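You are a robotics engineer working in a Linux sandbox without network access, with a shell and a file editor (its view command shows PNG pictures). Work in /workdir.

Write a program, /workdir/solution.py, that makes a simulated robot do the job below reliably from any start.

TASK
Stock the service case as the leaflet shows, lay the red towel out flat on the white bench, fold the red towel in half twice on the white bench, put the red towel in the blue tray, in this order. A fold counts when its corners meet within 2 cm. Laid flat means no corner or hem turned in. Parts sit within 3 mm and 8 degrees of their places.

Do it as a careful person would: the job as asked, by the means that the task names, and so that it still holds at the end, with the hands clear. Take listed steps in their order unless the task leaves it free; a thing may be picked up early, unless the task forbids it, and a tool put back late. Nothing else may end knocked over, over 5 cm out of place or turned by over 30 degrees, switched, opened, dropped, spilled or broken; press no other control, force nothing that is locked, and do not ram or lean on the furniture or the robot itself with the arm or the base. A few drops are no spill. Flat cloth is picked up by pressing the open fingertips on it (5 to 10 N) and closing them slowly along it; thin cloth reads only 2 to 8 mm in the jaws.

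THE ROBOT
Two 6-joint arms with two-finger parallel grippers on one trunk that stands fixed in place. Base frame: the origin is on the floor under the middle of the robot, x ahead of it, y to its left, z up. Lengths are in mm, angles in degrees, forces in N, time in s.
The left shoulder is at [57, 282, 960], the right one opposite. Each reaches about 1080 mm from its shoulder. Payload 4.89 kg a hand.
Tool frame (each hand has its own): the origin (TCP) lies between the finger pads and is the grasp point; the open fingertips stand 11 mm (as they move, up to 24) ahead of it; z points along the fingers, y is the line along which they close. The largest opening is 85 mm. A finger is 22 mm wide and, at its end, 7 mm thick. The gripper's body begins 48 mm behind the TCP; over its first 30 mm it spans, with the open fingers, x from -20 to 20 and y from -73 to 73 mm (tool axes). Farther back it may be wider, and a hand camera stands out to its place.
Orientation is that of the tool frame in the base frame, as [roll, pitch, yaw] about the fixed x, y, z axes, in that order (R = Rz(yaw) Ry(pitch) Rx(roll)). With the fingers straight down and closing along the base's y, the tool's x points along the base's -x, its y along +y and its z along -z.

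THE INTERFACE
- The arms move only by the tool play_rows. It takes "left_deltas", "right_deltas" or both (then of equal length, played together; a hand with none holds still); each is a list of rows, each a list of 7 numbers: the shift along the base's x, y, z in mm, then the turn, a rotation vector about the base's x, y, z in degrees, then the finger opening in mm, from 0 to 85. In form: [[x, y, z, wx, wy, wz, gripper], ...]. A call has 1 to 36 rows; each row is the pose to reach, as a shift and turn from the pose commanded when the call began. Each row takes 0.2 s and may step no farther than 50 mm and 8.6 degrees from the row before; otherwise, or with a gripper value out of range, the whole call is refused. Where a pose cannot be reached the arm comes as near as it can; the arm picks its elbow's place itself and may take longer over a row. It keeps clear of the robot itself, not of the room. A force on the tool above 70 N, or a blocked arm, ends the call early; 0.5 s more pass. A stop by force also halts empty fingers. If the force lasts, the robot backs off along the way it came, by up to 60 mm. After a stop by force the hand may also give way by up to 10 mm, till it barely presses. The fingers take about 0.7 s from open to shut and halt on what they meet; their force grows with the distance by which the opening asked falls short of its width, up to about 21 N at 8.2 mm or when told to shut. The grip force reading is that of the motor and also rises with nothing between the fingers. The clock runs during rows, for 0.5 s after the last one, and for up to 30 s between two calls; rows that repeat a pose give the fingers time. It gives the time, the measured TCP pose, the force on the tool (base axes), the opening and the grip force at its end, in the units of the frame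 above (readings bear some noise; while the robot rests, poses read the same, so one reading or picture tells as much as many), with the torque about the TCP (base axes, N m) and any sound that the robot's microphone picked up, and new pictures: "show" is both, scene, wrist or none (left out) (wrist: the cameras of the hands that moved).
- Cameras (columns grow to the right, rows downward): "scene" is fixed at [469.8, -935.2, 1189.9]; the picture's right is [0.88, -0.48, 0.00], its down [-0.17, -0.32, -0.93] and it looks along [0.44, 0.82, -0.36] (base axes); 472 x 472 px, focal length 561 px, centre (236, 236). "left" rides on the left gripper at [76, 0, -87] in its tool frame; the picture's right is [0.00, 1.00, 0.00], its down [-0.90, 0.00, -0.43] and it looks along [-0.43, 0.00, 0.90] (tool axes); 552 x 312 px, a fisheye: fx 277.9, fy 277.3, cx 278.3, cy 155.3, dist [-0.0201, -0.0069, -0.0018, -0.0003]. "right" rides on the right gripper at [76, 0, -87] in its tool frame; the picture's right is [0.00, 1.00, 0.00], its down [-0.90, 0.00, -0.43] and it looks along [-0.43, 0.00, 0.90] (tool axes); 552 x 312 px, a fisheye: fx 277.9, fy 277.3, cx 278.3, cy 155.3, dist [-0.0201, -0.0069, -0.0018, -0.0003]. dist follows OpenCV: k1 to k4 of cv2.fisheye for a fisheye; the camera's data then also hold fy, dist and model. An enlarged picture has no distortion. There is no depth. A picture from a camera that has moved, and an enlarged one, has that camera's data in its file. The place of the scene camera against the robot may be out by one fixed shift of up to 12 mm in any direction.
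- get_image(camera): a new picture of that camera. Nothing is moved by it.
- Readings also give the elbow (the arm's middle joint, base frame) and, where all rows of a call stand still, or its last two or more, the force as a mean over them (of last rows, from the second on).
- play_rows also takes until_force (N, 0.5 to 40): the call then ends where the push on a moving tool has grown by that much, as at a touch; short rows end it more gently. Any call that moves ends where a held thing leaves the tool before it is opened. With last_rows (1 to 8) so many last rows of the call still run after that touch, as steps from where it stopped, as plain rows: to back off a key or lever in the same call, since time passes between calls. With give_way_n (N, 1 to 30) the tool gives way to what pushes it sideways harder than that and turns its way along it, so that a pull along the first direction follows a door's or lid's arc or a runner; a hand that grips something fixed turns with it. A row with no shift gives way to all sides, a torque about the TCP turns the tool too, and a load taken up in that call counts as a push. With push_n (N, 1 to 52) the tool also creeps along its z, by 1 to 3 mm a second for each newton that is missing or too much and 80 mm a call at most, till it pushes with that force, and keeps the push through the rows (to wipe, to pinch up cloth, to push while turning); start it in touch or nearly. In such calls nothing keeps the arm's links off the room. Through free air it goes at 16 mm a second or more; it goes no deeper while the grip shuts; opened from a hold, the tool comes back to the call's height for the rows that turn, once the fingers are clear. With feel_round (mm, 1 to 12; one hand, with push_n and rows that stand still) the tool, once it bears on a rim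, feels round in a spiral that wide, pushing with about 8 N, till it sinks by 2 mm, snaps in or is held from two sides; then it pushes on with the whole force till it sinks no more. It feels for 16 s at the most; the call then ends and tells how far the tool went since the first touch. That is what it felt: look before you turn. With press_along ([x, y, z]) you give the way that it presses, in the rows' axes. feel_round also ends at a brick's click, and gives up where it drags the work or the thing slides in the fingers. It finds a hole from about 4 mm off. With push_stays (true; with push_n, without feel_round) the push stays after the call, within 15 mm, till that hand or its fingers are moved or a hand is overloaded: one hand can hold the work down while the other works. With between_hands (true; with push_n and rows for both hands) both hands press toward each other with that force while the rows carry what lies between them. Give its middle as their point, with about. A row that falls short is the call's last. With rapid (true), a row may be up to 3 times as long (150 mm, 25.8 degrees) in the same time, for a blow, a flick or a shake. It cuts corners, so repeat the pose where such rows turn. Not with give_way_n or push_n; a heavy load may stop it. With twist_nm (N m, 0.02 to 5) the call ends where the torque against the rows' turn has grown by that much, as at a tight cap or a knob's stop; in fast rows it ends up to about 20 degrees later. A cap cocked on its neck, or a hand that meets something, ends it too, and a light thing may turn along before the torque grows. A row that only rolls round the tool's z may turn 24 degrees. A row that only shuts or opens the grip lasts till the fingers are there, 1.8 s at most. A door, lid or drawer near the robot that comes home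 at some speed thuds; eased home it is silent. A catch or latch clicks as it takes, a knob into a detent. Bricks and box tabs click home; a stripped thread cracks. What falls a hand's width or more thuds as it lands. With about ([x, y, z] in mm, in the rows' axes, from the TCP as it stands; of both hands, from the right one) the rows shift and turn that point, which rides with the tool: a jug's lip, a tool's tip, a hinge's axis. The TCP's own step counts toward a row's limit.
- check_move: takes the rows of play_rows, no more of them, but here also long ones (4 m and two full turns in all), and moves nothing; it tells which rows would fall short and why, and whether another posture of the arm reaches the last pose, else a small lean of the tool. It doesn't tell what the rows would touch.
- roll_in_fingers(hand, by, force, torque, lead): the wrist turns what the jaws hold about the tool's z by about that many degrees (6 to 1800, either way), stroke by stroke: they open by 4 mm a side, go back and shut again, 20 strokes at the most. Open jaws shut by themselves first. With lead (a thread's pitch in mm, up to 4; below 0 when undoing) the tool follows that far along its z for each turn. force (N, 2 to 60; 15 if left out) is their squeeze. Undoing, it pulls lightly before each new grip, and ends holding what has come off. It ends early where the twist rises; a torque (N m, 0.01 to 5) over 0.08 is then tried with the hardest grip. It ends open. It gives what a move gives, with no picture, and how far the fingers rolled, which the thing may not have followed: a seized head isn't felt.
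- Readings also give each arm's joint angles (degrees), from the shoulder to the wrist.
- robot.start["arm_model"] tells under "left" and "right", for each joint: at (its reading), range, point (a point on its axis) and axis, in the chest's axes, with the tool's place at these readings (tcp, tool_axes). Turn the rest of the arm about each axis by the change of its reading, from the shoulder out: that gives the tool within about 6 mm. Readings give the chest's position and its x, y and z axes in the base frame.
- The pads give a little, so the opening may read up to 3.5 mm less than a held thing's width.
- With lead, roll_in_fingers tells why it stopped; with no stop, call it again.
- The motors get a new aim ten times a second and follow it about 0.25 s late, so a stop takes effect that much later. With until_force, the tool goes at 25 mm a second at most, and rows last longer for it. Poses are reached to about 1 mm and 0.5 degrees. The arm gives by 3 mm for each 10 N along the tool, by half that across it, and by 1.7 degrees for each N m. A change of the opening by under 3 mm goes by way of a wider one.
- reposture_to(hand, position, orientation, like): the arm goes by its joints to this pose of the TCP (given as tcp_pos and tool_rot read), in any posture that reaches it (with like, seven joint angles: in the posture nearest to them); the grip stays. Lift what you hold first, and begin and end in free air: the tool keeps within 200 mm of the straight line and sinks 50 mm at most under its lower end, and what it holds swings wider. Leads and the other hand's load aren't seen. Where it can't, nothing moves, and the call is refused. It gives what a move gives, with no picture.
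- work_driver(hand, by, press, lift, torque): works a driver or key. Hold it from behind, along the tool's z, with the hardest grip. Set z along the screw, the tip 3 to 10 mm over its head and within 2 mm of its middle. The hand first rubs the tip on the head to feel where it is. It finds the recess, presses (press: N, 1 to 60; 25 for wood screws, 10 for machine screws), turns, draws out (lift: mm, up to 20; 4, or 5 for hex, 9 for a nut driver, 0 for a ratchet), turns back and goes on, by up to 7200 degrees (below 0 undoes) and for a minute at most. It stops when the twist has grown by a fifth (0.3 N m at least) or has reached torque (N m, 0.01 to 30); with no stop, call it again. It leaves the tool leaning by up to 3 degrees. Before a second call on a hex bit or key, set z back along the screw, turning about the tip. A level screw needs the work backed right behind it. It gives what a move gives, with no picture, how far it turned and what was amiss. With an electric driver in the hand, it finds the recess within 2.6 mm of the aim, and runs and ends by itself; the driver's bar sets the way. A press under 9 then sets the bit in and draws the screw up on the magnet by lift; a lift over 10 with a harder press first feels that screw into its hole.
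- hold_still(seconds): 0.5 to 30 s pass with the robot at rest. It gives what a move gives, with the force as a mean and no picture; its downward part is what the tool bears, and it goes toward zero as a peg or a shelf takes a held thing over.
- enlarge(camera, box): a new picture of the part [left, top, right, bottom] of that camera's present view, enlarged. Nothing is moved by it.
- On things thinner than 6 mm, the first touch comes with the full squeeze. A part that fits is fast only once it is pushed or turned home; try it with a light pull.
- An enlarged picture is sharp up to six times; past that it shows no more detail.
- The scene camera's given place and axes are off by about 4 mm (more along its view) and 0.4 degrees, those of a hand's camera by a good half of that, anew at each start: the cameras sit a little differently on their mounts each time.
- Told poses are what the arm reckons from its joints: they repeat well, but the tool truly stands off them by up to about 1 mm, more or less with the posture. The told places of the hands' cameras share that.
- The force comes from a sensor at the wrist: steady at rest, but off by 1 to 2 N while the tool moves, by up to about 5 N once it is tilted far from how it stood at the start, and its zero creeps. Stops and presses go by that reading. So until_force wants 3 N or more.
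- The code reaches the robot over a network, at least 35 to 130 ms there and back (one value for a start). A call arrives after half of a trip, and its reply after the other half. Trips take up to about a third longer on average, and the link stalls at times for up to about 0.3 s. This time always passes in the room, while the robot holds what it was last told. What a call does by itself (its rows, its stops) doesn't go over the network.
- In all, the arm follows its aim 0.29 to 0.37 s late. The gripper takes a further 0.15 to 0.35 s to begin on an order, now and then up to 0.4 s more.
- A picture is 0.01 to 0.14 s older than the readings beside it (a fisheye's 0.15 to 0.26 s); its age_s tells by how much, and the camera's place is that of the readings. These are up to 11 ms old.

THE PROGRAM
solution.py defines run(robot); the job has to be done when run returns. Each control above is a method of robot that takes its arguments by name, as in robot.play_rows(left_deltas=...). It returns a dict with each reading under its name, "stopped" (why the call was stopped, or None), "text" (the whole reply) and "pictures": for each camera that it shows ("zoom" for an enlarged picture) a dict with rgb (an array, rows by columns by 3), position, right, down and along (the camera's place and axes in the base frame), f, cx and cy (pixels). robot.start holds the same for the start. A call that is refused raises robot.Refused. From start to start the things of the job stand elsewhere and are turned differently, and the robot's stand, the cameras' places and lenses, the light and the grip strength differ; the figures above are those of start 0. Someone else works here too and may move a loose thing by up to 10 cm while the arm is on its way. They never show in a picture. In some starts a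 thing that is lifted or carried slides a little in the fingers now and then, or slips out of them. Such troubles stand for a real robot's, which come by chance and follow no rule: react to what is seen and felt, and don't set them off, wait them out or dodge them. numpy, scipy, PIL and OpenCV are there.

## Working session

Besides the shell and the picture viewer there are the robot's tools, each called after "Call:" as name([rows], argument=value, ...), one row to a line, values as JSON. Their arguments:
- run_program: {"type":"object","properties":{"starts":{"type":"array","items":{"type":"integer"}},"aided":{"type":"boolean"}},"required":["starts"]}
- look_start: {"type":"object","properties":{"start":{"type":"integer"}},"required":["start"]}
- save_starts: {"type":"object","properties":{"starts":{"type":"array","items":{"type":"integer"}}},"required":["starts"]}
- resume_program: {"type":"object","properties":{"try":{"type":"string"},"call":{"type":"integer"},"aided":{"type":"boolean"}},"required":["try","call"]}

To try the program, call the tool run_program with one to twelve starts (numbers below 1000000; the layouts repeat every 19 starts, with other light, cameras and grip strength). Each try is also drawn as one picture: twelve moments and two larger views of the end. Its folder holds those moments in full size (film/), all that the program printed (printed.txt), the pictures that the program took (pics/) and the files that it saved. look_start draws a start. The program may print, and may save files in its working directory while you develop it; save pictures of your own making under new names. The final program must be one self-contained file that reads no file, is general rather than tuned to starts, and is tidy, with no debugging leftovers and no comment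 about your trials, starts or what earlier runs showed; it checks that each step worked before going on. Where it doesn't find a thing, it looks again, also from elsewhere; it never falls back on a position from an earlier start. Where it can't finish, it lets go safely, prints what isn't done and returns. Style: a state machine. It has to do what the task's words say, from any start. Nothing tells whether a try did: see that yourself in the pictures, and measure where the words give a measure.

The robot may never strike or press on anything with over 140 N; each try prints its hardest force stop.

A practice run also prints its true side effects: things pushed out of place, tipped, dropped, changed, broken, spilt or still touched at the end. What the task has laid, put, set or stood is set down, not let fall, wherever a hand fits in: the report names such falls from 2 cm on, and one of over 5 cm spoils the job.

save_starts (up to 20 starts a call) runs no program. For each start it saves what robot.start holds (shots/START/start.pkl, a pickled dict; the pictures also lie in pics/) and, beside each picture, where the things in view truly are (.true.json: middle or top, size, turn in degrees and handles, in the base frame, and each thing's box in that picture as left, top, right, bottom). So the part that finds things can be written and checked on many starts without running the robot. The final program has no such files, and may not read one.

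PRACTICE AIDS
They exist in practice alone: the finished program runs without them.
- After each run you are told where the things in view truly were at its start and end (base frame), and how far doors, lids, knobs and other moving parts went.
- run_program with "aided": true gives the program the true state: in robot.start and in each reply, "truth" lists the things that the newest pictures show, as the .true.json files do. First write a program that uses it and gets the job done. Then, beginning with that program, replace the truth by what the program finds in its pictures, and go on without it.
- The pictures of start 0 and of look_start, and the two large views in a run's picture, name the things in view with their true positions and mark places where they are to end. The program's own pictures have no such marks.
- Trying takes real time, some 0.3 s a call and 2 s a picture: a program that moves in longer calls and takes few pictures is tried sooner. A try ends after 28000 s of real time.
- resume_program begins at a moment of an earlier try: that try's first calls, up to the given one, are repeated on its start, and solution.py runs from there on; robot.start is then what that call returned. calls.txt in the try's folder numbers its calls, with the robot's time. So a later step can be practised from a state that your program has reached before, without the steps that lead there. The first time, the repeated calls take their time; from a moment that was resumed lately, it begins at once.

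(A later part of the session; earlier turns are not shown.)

View /workdir/v/m.png

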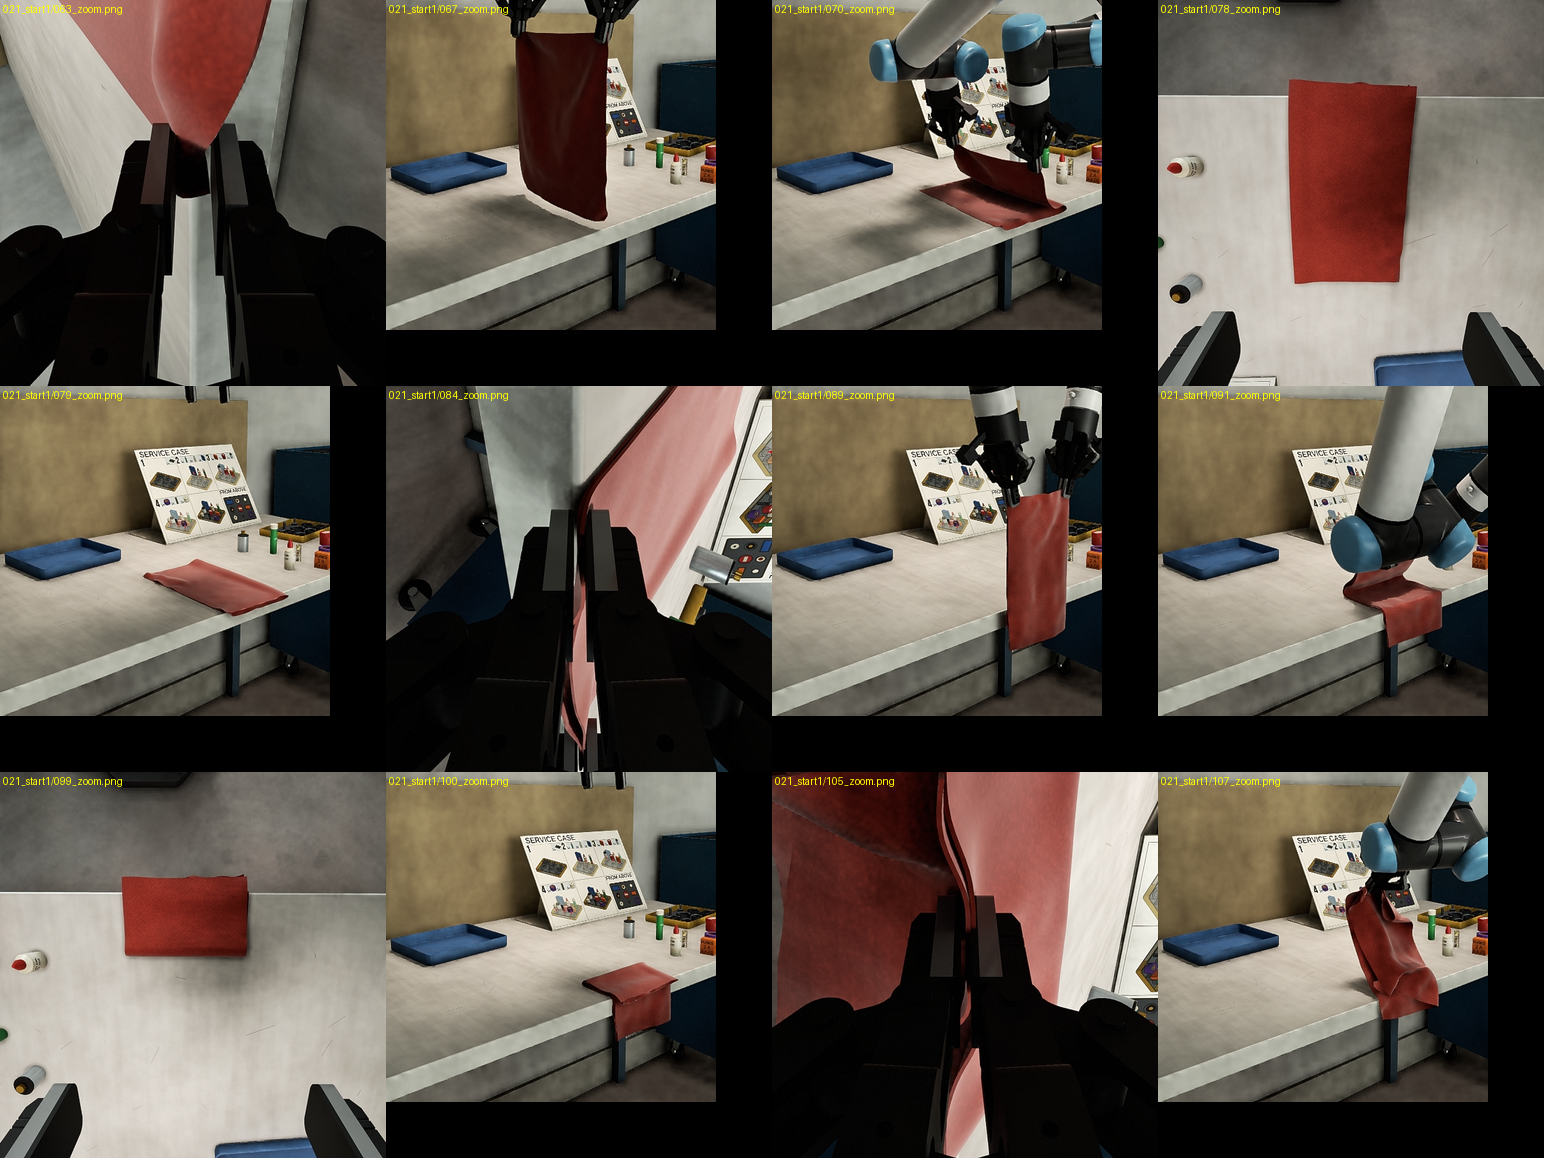

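```bash
cd /workdir && ls . src dev runs && wc -l src/*.py dev/*.py && cat src/10_geometry.py src/20_robot.py
```

```text
.:
dev
pics
runs
shots
solution.py
src
start0
v

dev:
_all.py
aided1.py
base.py
cloth0.py
collect.py
e1.py
e2.py
e3.py
e4.py
e5.py
e6.py
hook.py
lib.py
meas_case.py
meas_parts.py
mk.sh
mont.py
resume.py
t1.py
t2.py
t3.py
t4.py

runs:
002_start0
003_start0
004_start3
005_start0
005_start1
005_start2
005_start4
005_start5
005_start6
006_start10
006_start11
006_start12
006_start18
006_start19
006_start5
006_start8
007_start1
008_start1
009_start1
010_start1
011_start1
012_start1
013_start1
014_start1
015_start1
016_start1
017_start1
018_start1
019_start1
020_start1
021_start1

src:
10_geometry.py
20_robot.py
30_shapes.py
40_vision.py
50_finding.py
    77 src/10_geometry.py
   177 src/20_robot.py
   208 src/30_shapes.py
   221 src/40_vision.py
   123 src/50_finding.py
   795 dev/_all.py
    66 dev/aided1.py
    33 dev/base.py
    45 dev/cloth0.py
    33 dev/collect.py
    25 dev/e1.py
     8 dev/e2.py
    41 dev/e3.py
    11 dev/e4.py
    19 dev/e5.py
    47 dev/e6.py
    24 dev/hook.py
    30 dev/lib.py
    73 dev/meas_case.py
    14 dev/meas_parts.py
    15 dev/mont.py
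     9 dev/resume.py
     6 dev/t1.py
    19 dev/t2.py
    11 dev/t3.py
    30 dev/t4.py
  2160 total
"""Stocks the service case, lays the red towel flat, folds it twice and puts it in the blue tray.

Lengths are in mm, angles in degrees, forces in N. A pose is a 4 x 4 matrix in the base frame.
"""
import itertools
from dataclasses import dataclass, field

import cv2
import numpy as np
from scipy import ndimage
from scipy.spatial.transform import Rotation

HANDS = ("left", "right")
UP = np.array([0.0, 0.0, 1.0])


# ---------------------------------------------------------------- geometry

def shift(x=0.0, y=0.0, z=0.0):
    pose = np.eye(4)
    pose[:3, 3] = x, y, z
    return pose


def turn(x=0.0, y=0.0, z=0.0):
    """The pose that turns by this rotation vector."""
    pose = np.eye(4)
    pose[:3, :3] = cv2.Rodrigues(np.radians([x, y, z]))[0]
    return pose


def inverse(pose):
    return np.linalg.inv(pose)


def placed(pose, points):
    return np.asarray(points) @ pose[:3, :3].T + pose[:3, 3]


def rotation_vector(pose):
    return Rotation.from_matrix(pose[:3, :3]).as_rotvec(degrees=True)


def length(vectors):
    return np.linalg.norm(vectors, axis=-1)


def unit(vectors):
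    return vectors / np.maximum(length(vectors), 1e-9)[..., None]


def wrapped(angle, period=360.0):
    return (angle + period / 2) % period - period / 2


def bearing(vector):
    return float(np.degrees(np.arctan2(vector[1], vector[0])))


def heading(angle):
    return np.array([np.cos(np.radians(angle)), np.sin(np.radians(angle))])


def angle_between(a, b):
    return np.degrees(np.arccos(np.clip((unit(a) * unit(b)).sum(-1), -1, 1)))


def swing(a, b):
    """The shortest turn that takes direction a to direction b."""
    return turn(*(unit(np.cross(a, b)) * angle_between(a, b)))


def tool_pose(position, yaw=0.0, lean=0.0):
    """Fingers down, the camera facing along yaw, the fingertips swung that way by lean."""
    return shift(*position) @ turn(z=yaw) @ turn(y=180.0 - lean)


# ---------------------------------------------------------------- the robot

WIDE_OPEN = 85.0
PAD_HALF_WIDTH = 11.0
KNUCKLE_RADIUS = 75.0


def fingertip(gap):
    """How far the fingertips stand ahead of the TCP at this opening."""
    return np.sqrt(57.0 ** 2 - (gap / 2 - 5.5) ** 2) - 33.0


def hand_boxes(gap):
    """The hand as boxes in its tool frame: rows of low corner and high corner."""
    tip, inner = fingertip(gap), gap / 2
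    finger = [((-11, inner, tip - 40), (11, inner + 7.5, tip)),
              ((-8, inner, tip - 42), (8, inner + 14, tip - 6)),
              ((-15, inner, tip - 62), (15, inner + 33, tip - 40)),
              ((-20, inner + 5, -100), (20, max(inner + 33, 60), tip - 62))]
    mirrored = [((a[0], -b[1], a[2]), (b[0], -a[1], b[2])) for a, b in finger]
    body = [((-20, -68, -100), (20, 68, -48)), ((-39, -39, -300), (39, 39, -98)),
            ((-56, -18, -119), (-29, 18, -81)), ((30, -15, -125), (99, 15, -82))]
    return np.array(finger + mirrored + body, float)


def hand_distance(boxes, points):
    """Distance from points in the tool frame to the nearest box; below 0 inside."""
    beyond = np.maximum(boxes[:, None, 0] - points, points - boxes[:, None, 1])
    return (length(np.maximum(beyond, 0)) + np.minimum(beyond.max(-1), 0)).min(0)


class Arm:
    """What one arm can reach in the posture that it starts in."""

    def __init__(self, model, chest):
        points, axes = np.array(model["point"]) + chest, unit(np.array(model["axis"]))
        across = axes[1]
        flat = points - np.outer(points @ across, across)
        self.base, self.bench_edge = points[0], 590.0
        self.offset = (points[5] - points[0]) @ across
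        self.upper, self.fore = length(flat[3] - flat[1]), length(flat[4] - flat[3])
        self.wrist = abs((points[6] - points[5]) @ axes[5])
        self.hand = abs((np.array(model["tcp"]) + chest - points[5]) @ axes[6])
        self.bend_limit, self.roll_limit = model["range"][4][1], model["range"][6][1]

    def azimuth(self, pose):
        centre = pose[:3, 3] - self.hand * pose[:3, 2] - self.base
        return bearing(centre) - np.degrees(np.arcsin(self.offset / max(length(centre[:2]), 200.0)))

    def knuckles(self, pose):
        """The middles of the three wrist joints, from the forearm's end outward."""
        across = np.append(heading(self.azimuth(pose) + 90), 0)
        last = pose[:3, 3] - self.hand * pose[:3, 2]
        middle = last - self.wrist * unit(np.cross(pose[:3, 2], across))
        return np.array([middle - self.offset * across, middle, last])

    def slack(self, pose):
        """Room to spare at this tool pose; below 0 where the arm cannot take it or would meet the bench."""
        knuckles = self.knuckles(pose)
        outward = np.append(heading(self.azimuth(pose)), 0)
        end, link = knuckles[0] - self.base, knuckles[2] - knuckles[1]
        span = length(end)
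        opening = np.arccos(np.clip((span ** 2 + self.fore ** 2 - self.upper ** 2) / (2 * span * self.fore), -1, 1))
        bend = np.degrees(np.arctan2(end @ outward, end[2]) + opening + np.arctan2(link[2], link @ outward))
        roll = angle_between(pose[:3, 0], -link)
        sideways = abs(90 - angle_between(pose[:3, 2], np.cross(UP, outward)))
        over_bench = np.hypot(np.maximum(self.bench_edge - knuckles[:, 0], 0), np.maximum(knuckles[:, 2] - BENCH_HEIGHT, 0))
        return min(self.upper + self.fore - 8 - span, span - 260, 3 * (self.bend_limit - 4 - bend),
                   3 * (self.roll_limit - 6 - roll), 3 * (68 - sideways), over_bench.min() - KNUCKLE_RADIUS)

    def path(self, start, end):
        """A straight path as a function of 0..1 that rolls the wrist the way its range allows."""
        def split(pose):
            lean = swing(-UP, pose[:3, 2])
            middle = self.azimuth(pose)
            yaw = middle + wrapped(bearing(-(inverse(lean) @ pose)[:3, 0]) - middle)
            return np.r_[pose[:3, 3], rotation_vector(lean), yaw]

        def at(share):
            v = first + share * (last - first)
            return shift(*v[:3]) @ turn(*v[3:6]) @ tool_pose((0, 0, 0), v[6])

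        first, last = split(start), split(end)
        change = last - first
        return at, length(change[:3]), length(change[3:6]) + abs(change[6])


class Rig:
    """The robot's controls, in terms of poses."""

    def __init__(self, robot):
        self.robot = robot
        self.reading = robot.start
        chest = np.array(robot.start["chest position"])
        self.arm = {hand: Arm(robot.start["arm_model"][hand], chest) for hand in HANDS}
        self.grip = {hand: min(self.gap(hand), WIDE_OPEN) for hand in HANDS}
        self.lens = robot.start["pictures"]
        self.mount = {hand: inverse(self.pose(hand)) @ camera_pose(self.lens[hand]) for hand in HANDS}
        self.mount_error = {hand: np.eye(4) for hand in HANDS}
        self.balance = {hand: white_balance(self.lens[hand]["rgb"]) for hand in HANDS}

    def pose(self, hand):
        pose = shift(*self.reading[hand + "_tcp_pos"])
        pose[:3, :3] = Rotation.from_euler("xyz", self.reading[hand + "_tool_rot"], degrees=True).as_matrix()
        return pose

    def gap(self, hand):
        return self.reading[hand + "_finger_gap"]

    def force(self, hand):
        return np.array(self.reading[hand + "_force"])

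    def play(self, tracks, **options):
        """Plays, for each hand, a list of (pose, opening). Returns why it stopped early, or None."""
        count = len(next(iter(tracks.values())))
        origin = {hand: self.pose(hand) for hand in tracks}
        done = 0
        while done < count:
            rows = {hand: [] for hand in tracks}
            for index in range(done, min(done + 36, count)):
                for hand, track in tracks.items():
                    pose, self.grip[hand] = track[index]
                    rows[hand].append([float(v) for v in (
                        *(pose[:3, 3] - origin[hand][:3, 3]),
                        *rotation_vector(pose @ inverse(origin[hand])), self.grip[hand])])
                done = index + 1
                if any(length(np.array(r[-1][3:6])) > 120 for r in rows.values()):
                    break
            self.reading = self.robot.play_rows(**{hand + "_deltas": r for hand, r in rows.items()}, **options)
            if self.reading["stopped"]:
                return self.reading["stopped"]
            origin = {hand: track[done - 1][0] for hand, track in tracks.items()}
        return None

    def move(self, goals, speed=220.0, grip=None, rest=0, **options):
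        """Moves hands together along straight lines through their goal poses."""
        goals = {hand: [self.pose(hand), *np.reshape(poses, (-1, 4, 4))] for hand, poses in goals.items()}
        tracks = {hand: [] for hand in goals}
        for leg in range(1, len(next(iter(goals.values())))):
            paths = {hand: self.arm[hand].path(*poses[leg - 1:leg + 1]) for hand, poses in goals.items()}
            count = max(int(np.ceil(max(way / (0.2 * speed), angle / 7.5, 1))) for _, way, angle in paths.values())
            for hand, (at, _, _) in paths.items():
                opening = self.grip[hand] if grip is None else grip
                tracks[hand] += [(at(row / count), opening) for row in range(1, count + 1)]
        return self.play({hand: track + track[-1:] * rest for hand, track in tracks.items()}, **options)

    def settle(self, hand, goal):
        """Takes out what is left between the hand and its goal in free air."""
        for _ in range(3):
            error = inverse(goal) @ self.pose(hand)
            if length(error[:3, 3]) < 0.3 and length(rotation_vector(error)) < 0.3:
                break
            self.move({hand: goal}, speed=60, rest=1)

    def set_grip(self, hands, opening, steps=1):
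        self.play({hand: [(self.pose(hand), gap) for gap in
                          [*np.linspace(np.clip(self.gap(hand), 0, WIDE_OPEN), opening, steps + 1)[1:], opening, opening]]
                   for hand in hands})

    def look(self, hand, box):
        """An enlarged picture of a part of the hand camera's view."""
        picture = self.robot.enlarge(camera=hand, box=[int(v) for v in box])["pictures"]["zoom"]
        return View(picture, self.pose(hand), self.gap(hand), self.mount_error[hand], self.balance[hand])

    def look_at(self, hand, points, margin=15.0):
        """An enlarged picture that holds these points with a margin round them."""
        lens = self.lens[hand]
        seen = placed(inverse(self.pose(hand) @ self.mount[hand]), np.reshape(points, (-1, 3)))
        angle = np.radians(angle_between(seen, UP))
        angle = angle * np.polyval([*lens["dist"][::-1], 1], angle ** 2)
        pixels = unit(seen[:, :2]) * angle[:, None] * lens["f"] + (lens["cx"], lens["cy"])
        size = np.array(lens["rgb"].shape[1::-1])
        middle = np.clip((pixels.max(0) + pixels.min(0)) / 2, 30, size - 30)
        half = np.maximum(np.ptp(pixels, axis=0) / 2 + margin * lens["f"] / length(seen).mean(), 46)
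        return self.look(hand, [*np.maximum(middle - half, 0), *np.minimum(middle + half, size)])
```

```bash
cd /workdir && cat src/30_shapes.py src/40_vision.py
```

```text
# ---------------------------------------------------------------- the things

def spaced(low, high, step):
    count = max(int(round((high - low) / step)), 1)
    return low + (np.arange(count) + 0.5) * (high - low) / count


def ring(radius, step):
    angles = spaced(0, 2 * np.pi, min(step / radius, 0.5))
    return np.c_[np.cos(angles), np.sin(angles), 0 * angles]


@dataclass
class Round:
    """An upright cylinder or blunt cone, maybe bored through."""
    colour: str
    bottom: float
    top: float
    radius: float
    top_radius: float = None
    bore: float = 0.0
    at: tuple = (0.0, 0.0)
    footed: bool = True

    def __post_init__(self):
        self.top_radius = self.top_radius or self.radius
        self.origin = np.append(self.at, 0.0)

    def radius_at(self, z):
        return np.interp(z, [self.bottom, self.top], [self.radius, self.top_radius])

    def depth(self, points):
        r, z = length(points[..., :2] - self.at), points[..., 2]
        depth = np.minimum(self.radius_at(z) - r, np.minimum(z - self.bottom, self.top - z))
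        return np.minimum(depth, r - self.bore) if self.bore else depth

    def edges(self, eye, step):
        rims = [(self.top_radius, self.top), (self.bore, self.top), (self.radius * self.footed, self.bottom)]
        for radius, z in rims:
            if radius:
                out = ring(radius, step)
                yield self.origin + radius * out + z * UP, np.cross(UP, out)
        taper = (self.top_radius - self.radius) / (self.top - self.bottom)
        cosine = (self.radius + taper * (eye[2] - self.bottom)) / max(length(eye[:2] - self.at), 1e-6)
        if abs(cosine) < 0.9:
            foreshortening = length(unit(eye - self.origin)[:2])
            z = spaced(self.bottom, self.top, step / foreshortening)[:, None]
            for side in (1, -1):
                out = np.append(heading(bearing(eye[:2] - self.at) + side * np.degrees(np.arccos(cosine))), 0)
                yield self.origin + self.radius_at(z) * out + z * UP, unit(taper * out + UP) + 0 * z

    def skin(self, step):
        for z in spaced(self.bottom, self.top, step):
            yield self.origin + self.radius_at(z) * ring(self.radius_at(z), step) + z * UP
        for outer, z in ((self.top_radius, self.top), (self.radius, self.bottom)):
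            for radius in spaced(self.bore, outer, step):
                yield self.origin + radius * ring(radius, step) + z * UP


@dataclass
class Block:
    """An upright box with blunt corners, or only its four walls."""
    colour: str
    bottom: float
    top: float
    half: tuple
    wall: float = 0.0
    at: tuple = (0.0, 0.0)
    footed: bool = True
    corner: float = 0.5

    def depth(self, points):
        inward, z = (self.half - np.abs(points[..., :2] - self.at)).min(-1), points[..., 2]
        depth = np.minimum(inward, np.minimum(z - self.bottom, self.top - z))
        return np.minimum(depth, self.wall - inward) if self.wall else depth

    def frame(self, inset, z, step):
        for axis, side in itertools.product((0, 1), (1, -1)):
            reach = self.half[axis] - max(inset, self.corner)
            along = spaced(-reach, reach, step)[:, None]
            middle = np.append(self.at, z) + side * (self.half[1 - axis] - inset) * np.eye(3)[1 - axis]
            yield middle + along * np.eye(3)[axis], np.eye(3)[axis] + 0 * along

    def edges(self, eye, step):
        yield from self.frame(0, self.top, step)
        if self.wall:
            yield from self.frame(self.wall, self.top, step)
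        if self.footed:
            yield from self.frame(0, self.bottom, step)
            z = spaced(self.bottom, self.top, step / max(length(unit(eye)[:2]), 0.1))[:, None]
            for signs in itertools.product((1, -1), repeat=2):
                yield np.append(np.multiply(signs, self.half) + self.at, 0) + z * UP, UP + 0 * z

    def skin(self, step):
        levels = [(0, z) for z in spaced(self.bottom, self.top, step)]
        levels += itertools.product(spaced(0, self.wall or min(self.half), step), (self.top, self.bottom))
        for inset, z in levels:
            yield from (points for points, _ in self.frame(inset, z, step))


class Shape:
    """A rigid thing made of Rounds and Blocks; its origin is the middle of its foot."""

    def __init__(self, *pieces, step=1.5):
        self.pieces, self.step = pieces, step
        skins = [np.vstack(list(piece.skin(2.5 * step))) for piece in pieces]
        points = np.vstack(skins)
        outside = self.depth(points) < 0.1
        self.points = points[outside]
        self.colours = np.repeat([piece.colour for piece in pieces], [len(s) for s in skins])[outside]
        self.height = max(piece.top for piece in pieces)
        self.size = length(np.ptp(self.points, axis=0))

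    def depth(self, points):
        return np.max([piece.depth(points) for piece in self.pieces], axis=0)

    def hides(self, points, eye):
        """Which points, given in the shape's frame, the shape hides from the eye."""
        rays = unit(eye - points)
        box = np.array([[self.points.min(0), self.points.max(0)]])
        near, far = (t[0] for t in ray_spans(box, points, rays))
        near = np.maximum(near, 0)
        hidden = far > near
        steps = near[hidden, None] + (far - near)[hidden, None] * np.linspace(0.01, 1, 30) ** 1.5
        hidden[hidden] = (self.depth(points[hidden, None] + rays[hidden, None] * steps[..., None]) > 0.1).any(1)
        return hidden

    def edges(self, eye):
        lines = [line for piece in self.pieces for line in piece.edges(eye, self.step)]
        return np.vstack([line[0] for line in lines]), np.vstack([line[1] for line in lines])


def ray_spans(boxes, starts, rays):
    """Where each ray enters and leaves each box."""
    spans = (boxes[:, :, None] - starts) / np.where(np.abs(rays) < 1e-9, 1e-9, rays)
    return spans.min(1).max(-1), spans.max(1).min(-1)


@dataclass(eq=False)
class Part:
    name: str
    shape: Shape
    seat: tuple = None        # where its foot belongs in the case
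    mark: tuple = None        # the colour to spot it by, and that colour's height
    grip_height: float = 0.0  # of the fingertips over its foot
    period: float = 0.0       # the turn after which it looks the same; 0 if any
    boxy: bool = False
    pose: np.ndarray = field(default=None, repr=False)


CASE_FLOOR, CASE_SHOULDER, CASE_RIM = 5.0, 17.0, 22.0
COLUMN, ROW = 64.0, 47.0


def leaflet():
    """The parts in the order of the leaflet's steps, with their seats as it shows them from above."""
    return [
        Part("swab tube", Shape(Round("green", 0, 71, 9.5), Round("white", 71, 82, 10)),
             (COLUMN, ROW, CASE_FLOOR), ("green", 35), 30),
        Part("rod oil bottle", Shape(Round("white", 0, 47, 13), Round("white", 47, 54, 13, 6.8, footed=False),
                                     Round("red", 54, 63, 6.5), Round("red", 63, 76, 6.5, 1.8, footed=False)),
             (0, ROW, CASE_FLOOR), ("red", 63), 20),
        Part("belt carton", Shape(Block("blue", 0, 70, (25, 11))),
             (-COLUMN, ROW, CASE_FLOOR), ("blue", 40), 30, 180, True),
        Part("fuse carton", Shape(Block("orange", 0, 40, (18, 9))),
             (COLUMN, 0, CASE_FLOOR), ("orange", 22), 18, 180, True),
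        Part("grease pot", Shape(Round("red", 0, 26, 19), Round("red", 26, 37, 19.8),
                                 Block("white", 37, 37.2, (14, 6), footed=False)),
             (0, 0, CASE_FLOOR), ("red", 20), 18, 180),
        Part("spare feed motor", Shape(Round("steel", 0, 44, 15.4), Round("dark", 44, 47, 15.4),
                                       Round("brass", 51, 58, 6)),
             (-COLUMN, 0, CASE_FLOOR), ("brass", 55), 19),
        Part("small tape roll", Shape(Round("purple", 0, 19, 21.5, bore=14.2), Round("any", 0, 19, 14.2, bore=12.7)),
             (COLUMN, -ROW, CASE_SHOULDER), ("purple", 12), 2),
        Part("idler spring", Shape(Round("brass", 0, 41.5, 7.1, bore=5.6)),
             (0, -ROW, CASE_FLOOR), ("brass", 21), 10),
        Part("flanged idler", Shape(Round("white", 0, 3, 13, bore=3.5), Round("white", 3, 15, 10.5, bore=3.5),
                                    Round("white", 15, 18, 13, bore=3.5)),
             (-COLUMN, -ROW, CASE_SHOULDER), ("hole", 18), 1.5),
    ]


def cup(column, row, bore):
    return Round("dark", CASE_FLOOR, 21, bore + 2.6, bore=bore, at=(column * COLUMN, row * ROW), footed=False)


def bay(column, row, half):
    return Block("dark", CASE_FLOOR, 21, tuple(np.add(half, 2.8)), 2.8, (column * COLUMN, row * ROW), False, 3)


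def peg(column, top, radius):
    return Round("dark", CASE_FLOOR, top, radius, at=(column * COLUMN, -ROW), footed=False)


CASE = Shape(Block("brass", 0, CASE_RIM, (103, 78), 3, footed=False, corner=10),
             cup(1, 1, 10.3), cup(0, 1, 13.8), cup(0, 0, 19.8), cup(-1, 0, 16.3),
             bay(-1, 1, (25.7, 11.7)), bay(1, 0, (18.7, 9.7)),
             peg(1, CASE_SHOULDER, 19), peg(1, 31, 12.1), peg(0, 32, 4.6), peg(-1, CASE_SHOULDER, 8.8), peg(-1, 31, 3),
             step=3.0)
SPRING_STAND = Shape(Round("orange", 0, 6, 16), Round("any", 6, 17, 4, footed=False))
TRAY = Shape(Block("blue", 0, 30, (115, 95), 4, footed=False, corner=14), step=5.0)
BENCH_HALF = (335.0, 600.0)
BENCH = Shape(Block("any", -30, 0, BENCH_HALF, footed=False), step=10.0)
BENCH_HEIGHT = 740.0
PAD_INSET = 3.8
PAD = Shape(Block("any", 10, 11, (18.5, 2.5), at=(18.5, 0), footed=False), step=1.0)


# ---------------------------------------------------------------- seeing

EDGE_BINS = 8
HUES = {"red": (-22, 12, 0.35), "orange": (9, 32, 0.45), "brass": (28, 62, 0.4), "green": (100, 170, 0.3),
        "blue": (195, 240, 0.4), "purple": (242, 300, 0.18)}


def camera_pose(picture):
    pose = shift(*picture["position"])
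    pose[:3, :3] = Rotation.from_matrix(np.array([picture["right"], picture["down"], picture["along"]]).T).as_matrix()
    return pose


def white_balance(rgb):
    """Gains that turn the bright, pale part of a picture grey."""
    pixels = np.reshape(rgb, (-1, 3)).astype(float)
    pale = pixels[(np.ptp(pixels, axis=1) < 0.35 * pixels.max(1)) & (pixels.min(1) > np.median(pixels.min(1)))]
    return pale.mean() / pale.mean(0) if len(pale) else np.ones(3)


class View:
    """One undistorted picture and the camera that took it."""

    def __init__(self, picture, tool, gap, mount_error, balance):
        self.rgb = np.asarray(picture["rgb"], np.float32) * np.float32(balance)
        self.f, self.centre = picture["f"], np.array([picture["cx"], picture["cy"]]) - 0.5
        self.told = camera_pose(picture)
        self.pose = self.told @ mount_error
        self.tool, self.gap = tool, gap
        self.smooth = cv2.GaussianBlur(self.rgb, (0, 0), 1.0)
        self.masks, self.edge_maps = {}, None

    def pixels(self, points):
        """Pixels of points in the camera's own frame."""
        return points[..., :2] / np.maximum(points[..., 2:], 1.0) * self.f + self.centre

    def project(self, points):
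        return self.pixels(placed(inverse(self.pose), points))

    def on_plane(self, pixels, z):
        flat = (np.asarray(pixels, float) - self.centre) / self.f
        rays = np.concatenate([flat, np.ones_like(flat[..., :1])], -1) @ self.pose[:3, :3].T
        return self.pose[:3, 3] + rays * (z - self.pose[2, 3]) / np.minimum(rays[..., 2:], -1e-3)

    def frames(self, pixels, margin=3):
        return ((pixels > margin) & (pixels < np.array(self.rgb.shape[1::-1]) - 1 - margin)).all(-1)

    def index(self, pixels):
        whole = np.clip(np.round(pixels), 0, np.array(self.rgb.shape[1::-1]) - 1).astype(int)
        return whole[..., 1], whole[..., 0]

    def shows(self, points, things=()):
        """Which points are in the picture, hidden neither by the hand nor by things (shape, pose)."""
        eye = self.pose[:3, 3]
        local, local_eye = placed(inverse(self.tool), points), placed(inverse(self.tool), eye)
        near, far = ray_spans(hand_boxes(self.gap)[:-1], local_eye, local - local_eye)
        shown = self.frames(self.project(points)) & ~((near < far) & (near < 0.99) & (far > 0)).any(0)
        for shape, pose in things:
            shown[shown] = ~shape.hides(placed(inverse(pose), points[shown]), placed(inverse(pose), eye))
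        return shown

    def past_hand(self):
        """The pixels that the hand does not cover."""
        if "past hand" not in self.masks:
            height, width = self.rgb.shape[:2]
            flat = (np.stack(np.meshgrid(spaced(0, width, 6), spaced(0, height, 6)), -1) - self.centre) / self.f
            points = placed(self.pose, 400 * np.dstack([flat, np.ones(flat.shape[:2])]))
            free = np.uint8(self.shows(points.reshape(-1, 3)).reshape(flat.shape[:2]))
            self.masks["past hand"] = cv2.resize(cv2.erode(free, None), (width, height)) > 0
        return self.masks["past hand"]

    def mask(self, colour):
        if colour not in self.masks:
            hue, saturation, value = cv2.split(cv2.cvtColor(self.smooth / 255, cv2.COLOR_RGB2HSV))
            if colour in HUES:
                low, high, least = HUES[colour]
                found = ((hue - low) % 360 < high - low) & (saturation > least) & (saturation * value > 0.055)
            elif colour == "hole":
                size = int(14 * self.f / 250) | 1
                around = cv2.morphologyEx(value, cv2.MORPH_CLOSE, np.ones((size, size), np.uint8))
                found = (value < 0.72 * around) & (around > 0.3) & (saturation * value < 0.12)
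            else:
                found = {"white": (saturation < 0.3) & (value > 0.2), "steel": (saturation < 0.4) & (value > 0.15),
                         "dark": (value < 0.5) & (saturation * value < 0.12), "any": value >= 0}[colour]
            self.masks[colour] = found
        return self.masks[colour]

    def blobs(self, colour, z, least, most):
        """Middles of the patches of a colour, taken to lie at height z, whose areas are within limits."""
        mask = cv2.morphologyEx(self.mask(colour).astype(np.uint8), cv2.MORPH_CLOSE, np.ones((3, 3), np.uint8))
        _, _, stats, middles = cv2.connectedComponentsWithStats(mask)
        points = self.on_plane(middles[1:], z)
        areas = stats[1:, cv2.CC_STAT_AREA] * (placed(inverse(self.pose), points)[:, 2] / self.f) ** 2
        return points[(areas > least) & (areas < most) & self.shows(points)]

    def edge_distances(self):
        """For each direction of the edge normal, the distance in pixels to the nearest such edge."""
        if self.edge_maps is None:
            dx, dy = cv2.Sobel(self.smooth, cv2.CV_32F, 1, 0), cv2.Sobel(self.smooth, cv2.CV_32F, 0, 1)
            channel = (dx * dx + dy * dy).argmax(-1)[..., None]
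            dx, dy = (np.take_along_axis(d, channel, -1)[..., 0] * 8 for d in (dx, dy))
            grain = max(np.percentile(np.hypot(dx, dy), 40), 28.0)
            edges = cv2.Canny(dx.astype(np.int16), dy.astype(np.int16), 2.5 * grain, 4.5 * grain, L2gradient=True) > 0
            angle = np.degrees(np.arctan2(dy, dx))
            self.edge_maps = np.array([
                cv2.distanceTransform(np.uint8(~(edges & (np.abs(wrapped(angle - k * 180 / EDGE_BINS, 180)) < 22))),
                                      cv2.DIST_L2, 3) for k in range(EDGE_BINS)])
        return self.edge_maps

    def outline(self, shape, pose, others=()):
        """The edge points of a shape that this view shows, and their directions, in the shape's frame."""
        points, directions = shape.edges(placed(inverse(pose), self.pose[:3, 3]))
        shown = self.shows(placed(pose, points), [(shape, pose), *others])
        return points[shown], directions[shown]

    def edge_offsets(self, pixels, normals, reach):
        """How far along its normal each pixel is from a clear edge; NaN where there is none."""
        steps = np.arange(-np.ceil(reach) - 1.5, np.ceil(reach) + 1.6, 0.5)
        lines = np.float32(pixels[:, None] + normals[:, None] * steps[:, None])
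        profile = cv2.remap(self.smooth, lines[..., 0], lines[..., 1], cv2.INTER_CUBIC, None, cv2.BORDER_REPLICATE)
        slope = length(profile[:, 2:] - profile[:, :-2])
        before, middle, after = slope[:, :-2], slope[:, 1:-1], slope[:, 2:]
        merit = np.sqrt(middle) * ((middle >= before) & (middle > after) & (middle > 2.5))
        merit = merit * np.exp(-(steps[2:-2] / reach) ** 2)
        pick = np.arange(len(pixels)), merit.argmax(1)
        fine = 0.25 * (after[pick] - before[pick]) / np.maximum(2 * middle[pick] - before[pick] - after[pick], 1e-6)
        return np.where(merit[pick] > 0, steps[2:-2][pick[1]] + fine, np.nan)


def edge_match(shape, pose, shifts, views, slack, others=()):
    """For each shift of the pose, the share of the outline that lies within about slack of an edge."""
    total, count = np.zeros(len(shifts)), 0
    for view in views:
        points, directions = view.outline(shape, pose, others)
        if not len(points):
            continue
        thin = slice(None, None, len(points) // 200 + 1)
        seen = inverse(view.pose) @ pose
        points, ahead = placed(seen, points[thin]), placed(seen, points[thin] + directions[thin])
        along = view.pixels(ahead) - view.pixels(points)
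        bins = np.round(np.arctan2(along[:, 0], -along[:, 1]) / np.pi * EDGE_BINS).astype(int) % EDGE_BINS
        pixels = view.pixels(points + (shifts @ view.pose[:3, :3])[:, None])
        distances = view.edge_distances()[(bins, *view.index(pixels))]
        total += np.exp(-(np.minimum(distances, 99) / np.hypot(slack * view.f / points[:, 2], 1.3)) ** 2).sum(1)
        count += len(points)
    return total / max(count, 25)


def colour_match(shape, pose, views, others=()):
    """How well the shape's colours agree with the pictures, 0 to 1, each colour counting alike."""
    hits = {colour: [] for colour in set(shape.colours)}
    points = placed(pose, shape.points)
    for view in views:
        shown = view.shows(points, [(shape, pose), *others])
        for colour, found in hits.items():
            found.extend(view.mask(colour)[view.index(view.project(points[shown & (shape.colours == colour)]))])
    shares = [np.mean(found) for found in hits.values() if len(found) > 3]
    return float(np.prod(shares) ** (1 / len(shares))) if shares else 0.0


def grid(reach, step):
    line = np.arange(-reach, reach + step / 2, step)
    return np.array([(x, y, 0.0) for x in line for y in line])


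def search(shape, guesses, views, reach, step, others=()):
    """The best of the guessed poses, each slid over the bench by up to reach. Returns (match, pose)."""
    shifts, best = grid(reach, step), (-1.0, None)
    for guess in guesses:
        match = edge_match(shape, guess, shifts, views, step, others)
        if match.max() > best[0]:
            best = match.max(), shift(*shifts[match.argmax()]) @ guess
    return best


def align(scene, spread, reaches=(3.0, 2.0, 1.2, 0.8, 0.6), others=(), start=None):
    """Fits unknowns so that outlines meet the edges in the pictures.

    scene(x) lists (shape, its pose, view, camera pose); spread is how far each unknown is expected to stray.
    """
    spread = np.asarray(spread, float)
    x = np.zeros(len(spread)) if start is None else np.array(start, float)
    for reach in reaches:
        nudged = [scene(x + 0.01 * step) for step in np.eye(len(x))]
        slopes, gaps = [np.zeros((0, len(x)))], [np.zeros(0)]
        for k, (shape, pose, view, camera) in enumerate(scene(x)):
            points, directions = view.outline(shape, pose, others)
            if not len(points):
                continue
            seen = placed(inverse(camera) @ pose, points)
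            pixels = view.pixels(seen)
            normals = unit(view.pixels(placed(inverse(camera) @ pose, points + directions)) - pixels)[:, ::-1] * (1, -1)
            window = max(reach * view.f / np.median(seen[:, 2]), 1.5)
            offsets = view.edge_offsets(pixels, normals, window)
            slope = np.stack([((view.pixels(placed(inverse(s[k][3]) @ s[k][1], points)) - pixels) * normals).sum(1)
                              for s in nudged], 1) / 0.01
            slopes.append(slope[~np.isnan(offsets)] / window)
            gaps.append(offsets[~np.isnan(offsets)] / window)
        slope, gap, step = np.vstack(slopes), np.concatenate(gaps), np.zeros(len(x))
        for width in (1.0, 0.6, 0.4, 0.3, 0.3):
            weight = 1 / (1 + ((gap - slope @ step) / width) ** 2) ** 2
            step = np.linalg.solve((slope.T * weight) @ slope + np.diag(spread ** -2),
                                   (slope.T * weight) @ gap - x / spread ** 2)
        x = x + step
    return x


def slid(pose, x):
    """A pose moved by x, y, z and turned about the upright through its origin."""
    return shift(*(pose[:3, 3] + x[:3])) @ turn(z=x[3]) @ shift(*-pose[:3, 3]) @ pose


def refine(shape, pose, views, spread=(10, 10, 0.01, 20), others=(), reaches=(3.0, 2.0, 1.2, 0.8, 0.6)):
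    """The exact pose of a thing that stands on the bench."""
    return slid(pose, align(lambda x: [(shape, slid(pose, x), v, v.pose) for v in views], spread, reaches, others))


def likeness(shape, pose, views, others=()):
    return edge_match(shape, pose, np.zeros((1, 3)), views, 0.6, others)[0] * colour_match(shape, pose, views, others)
```

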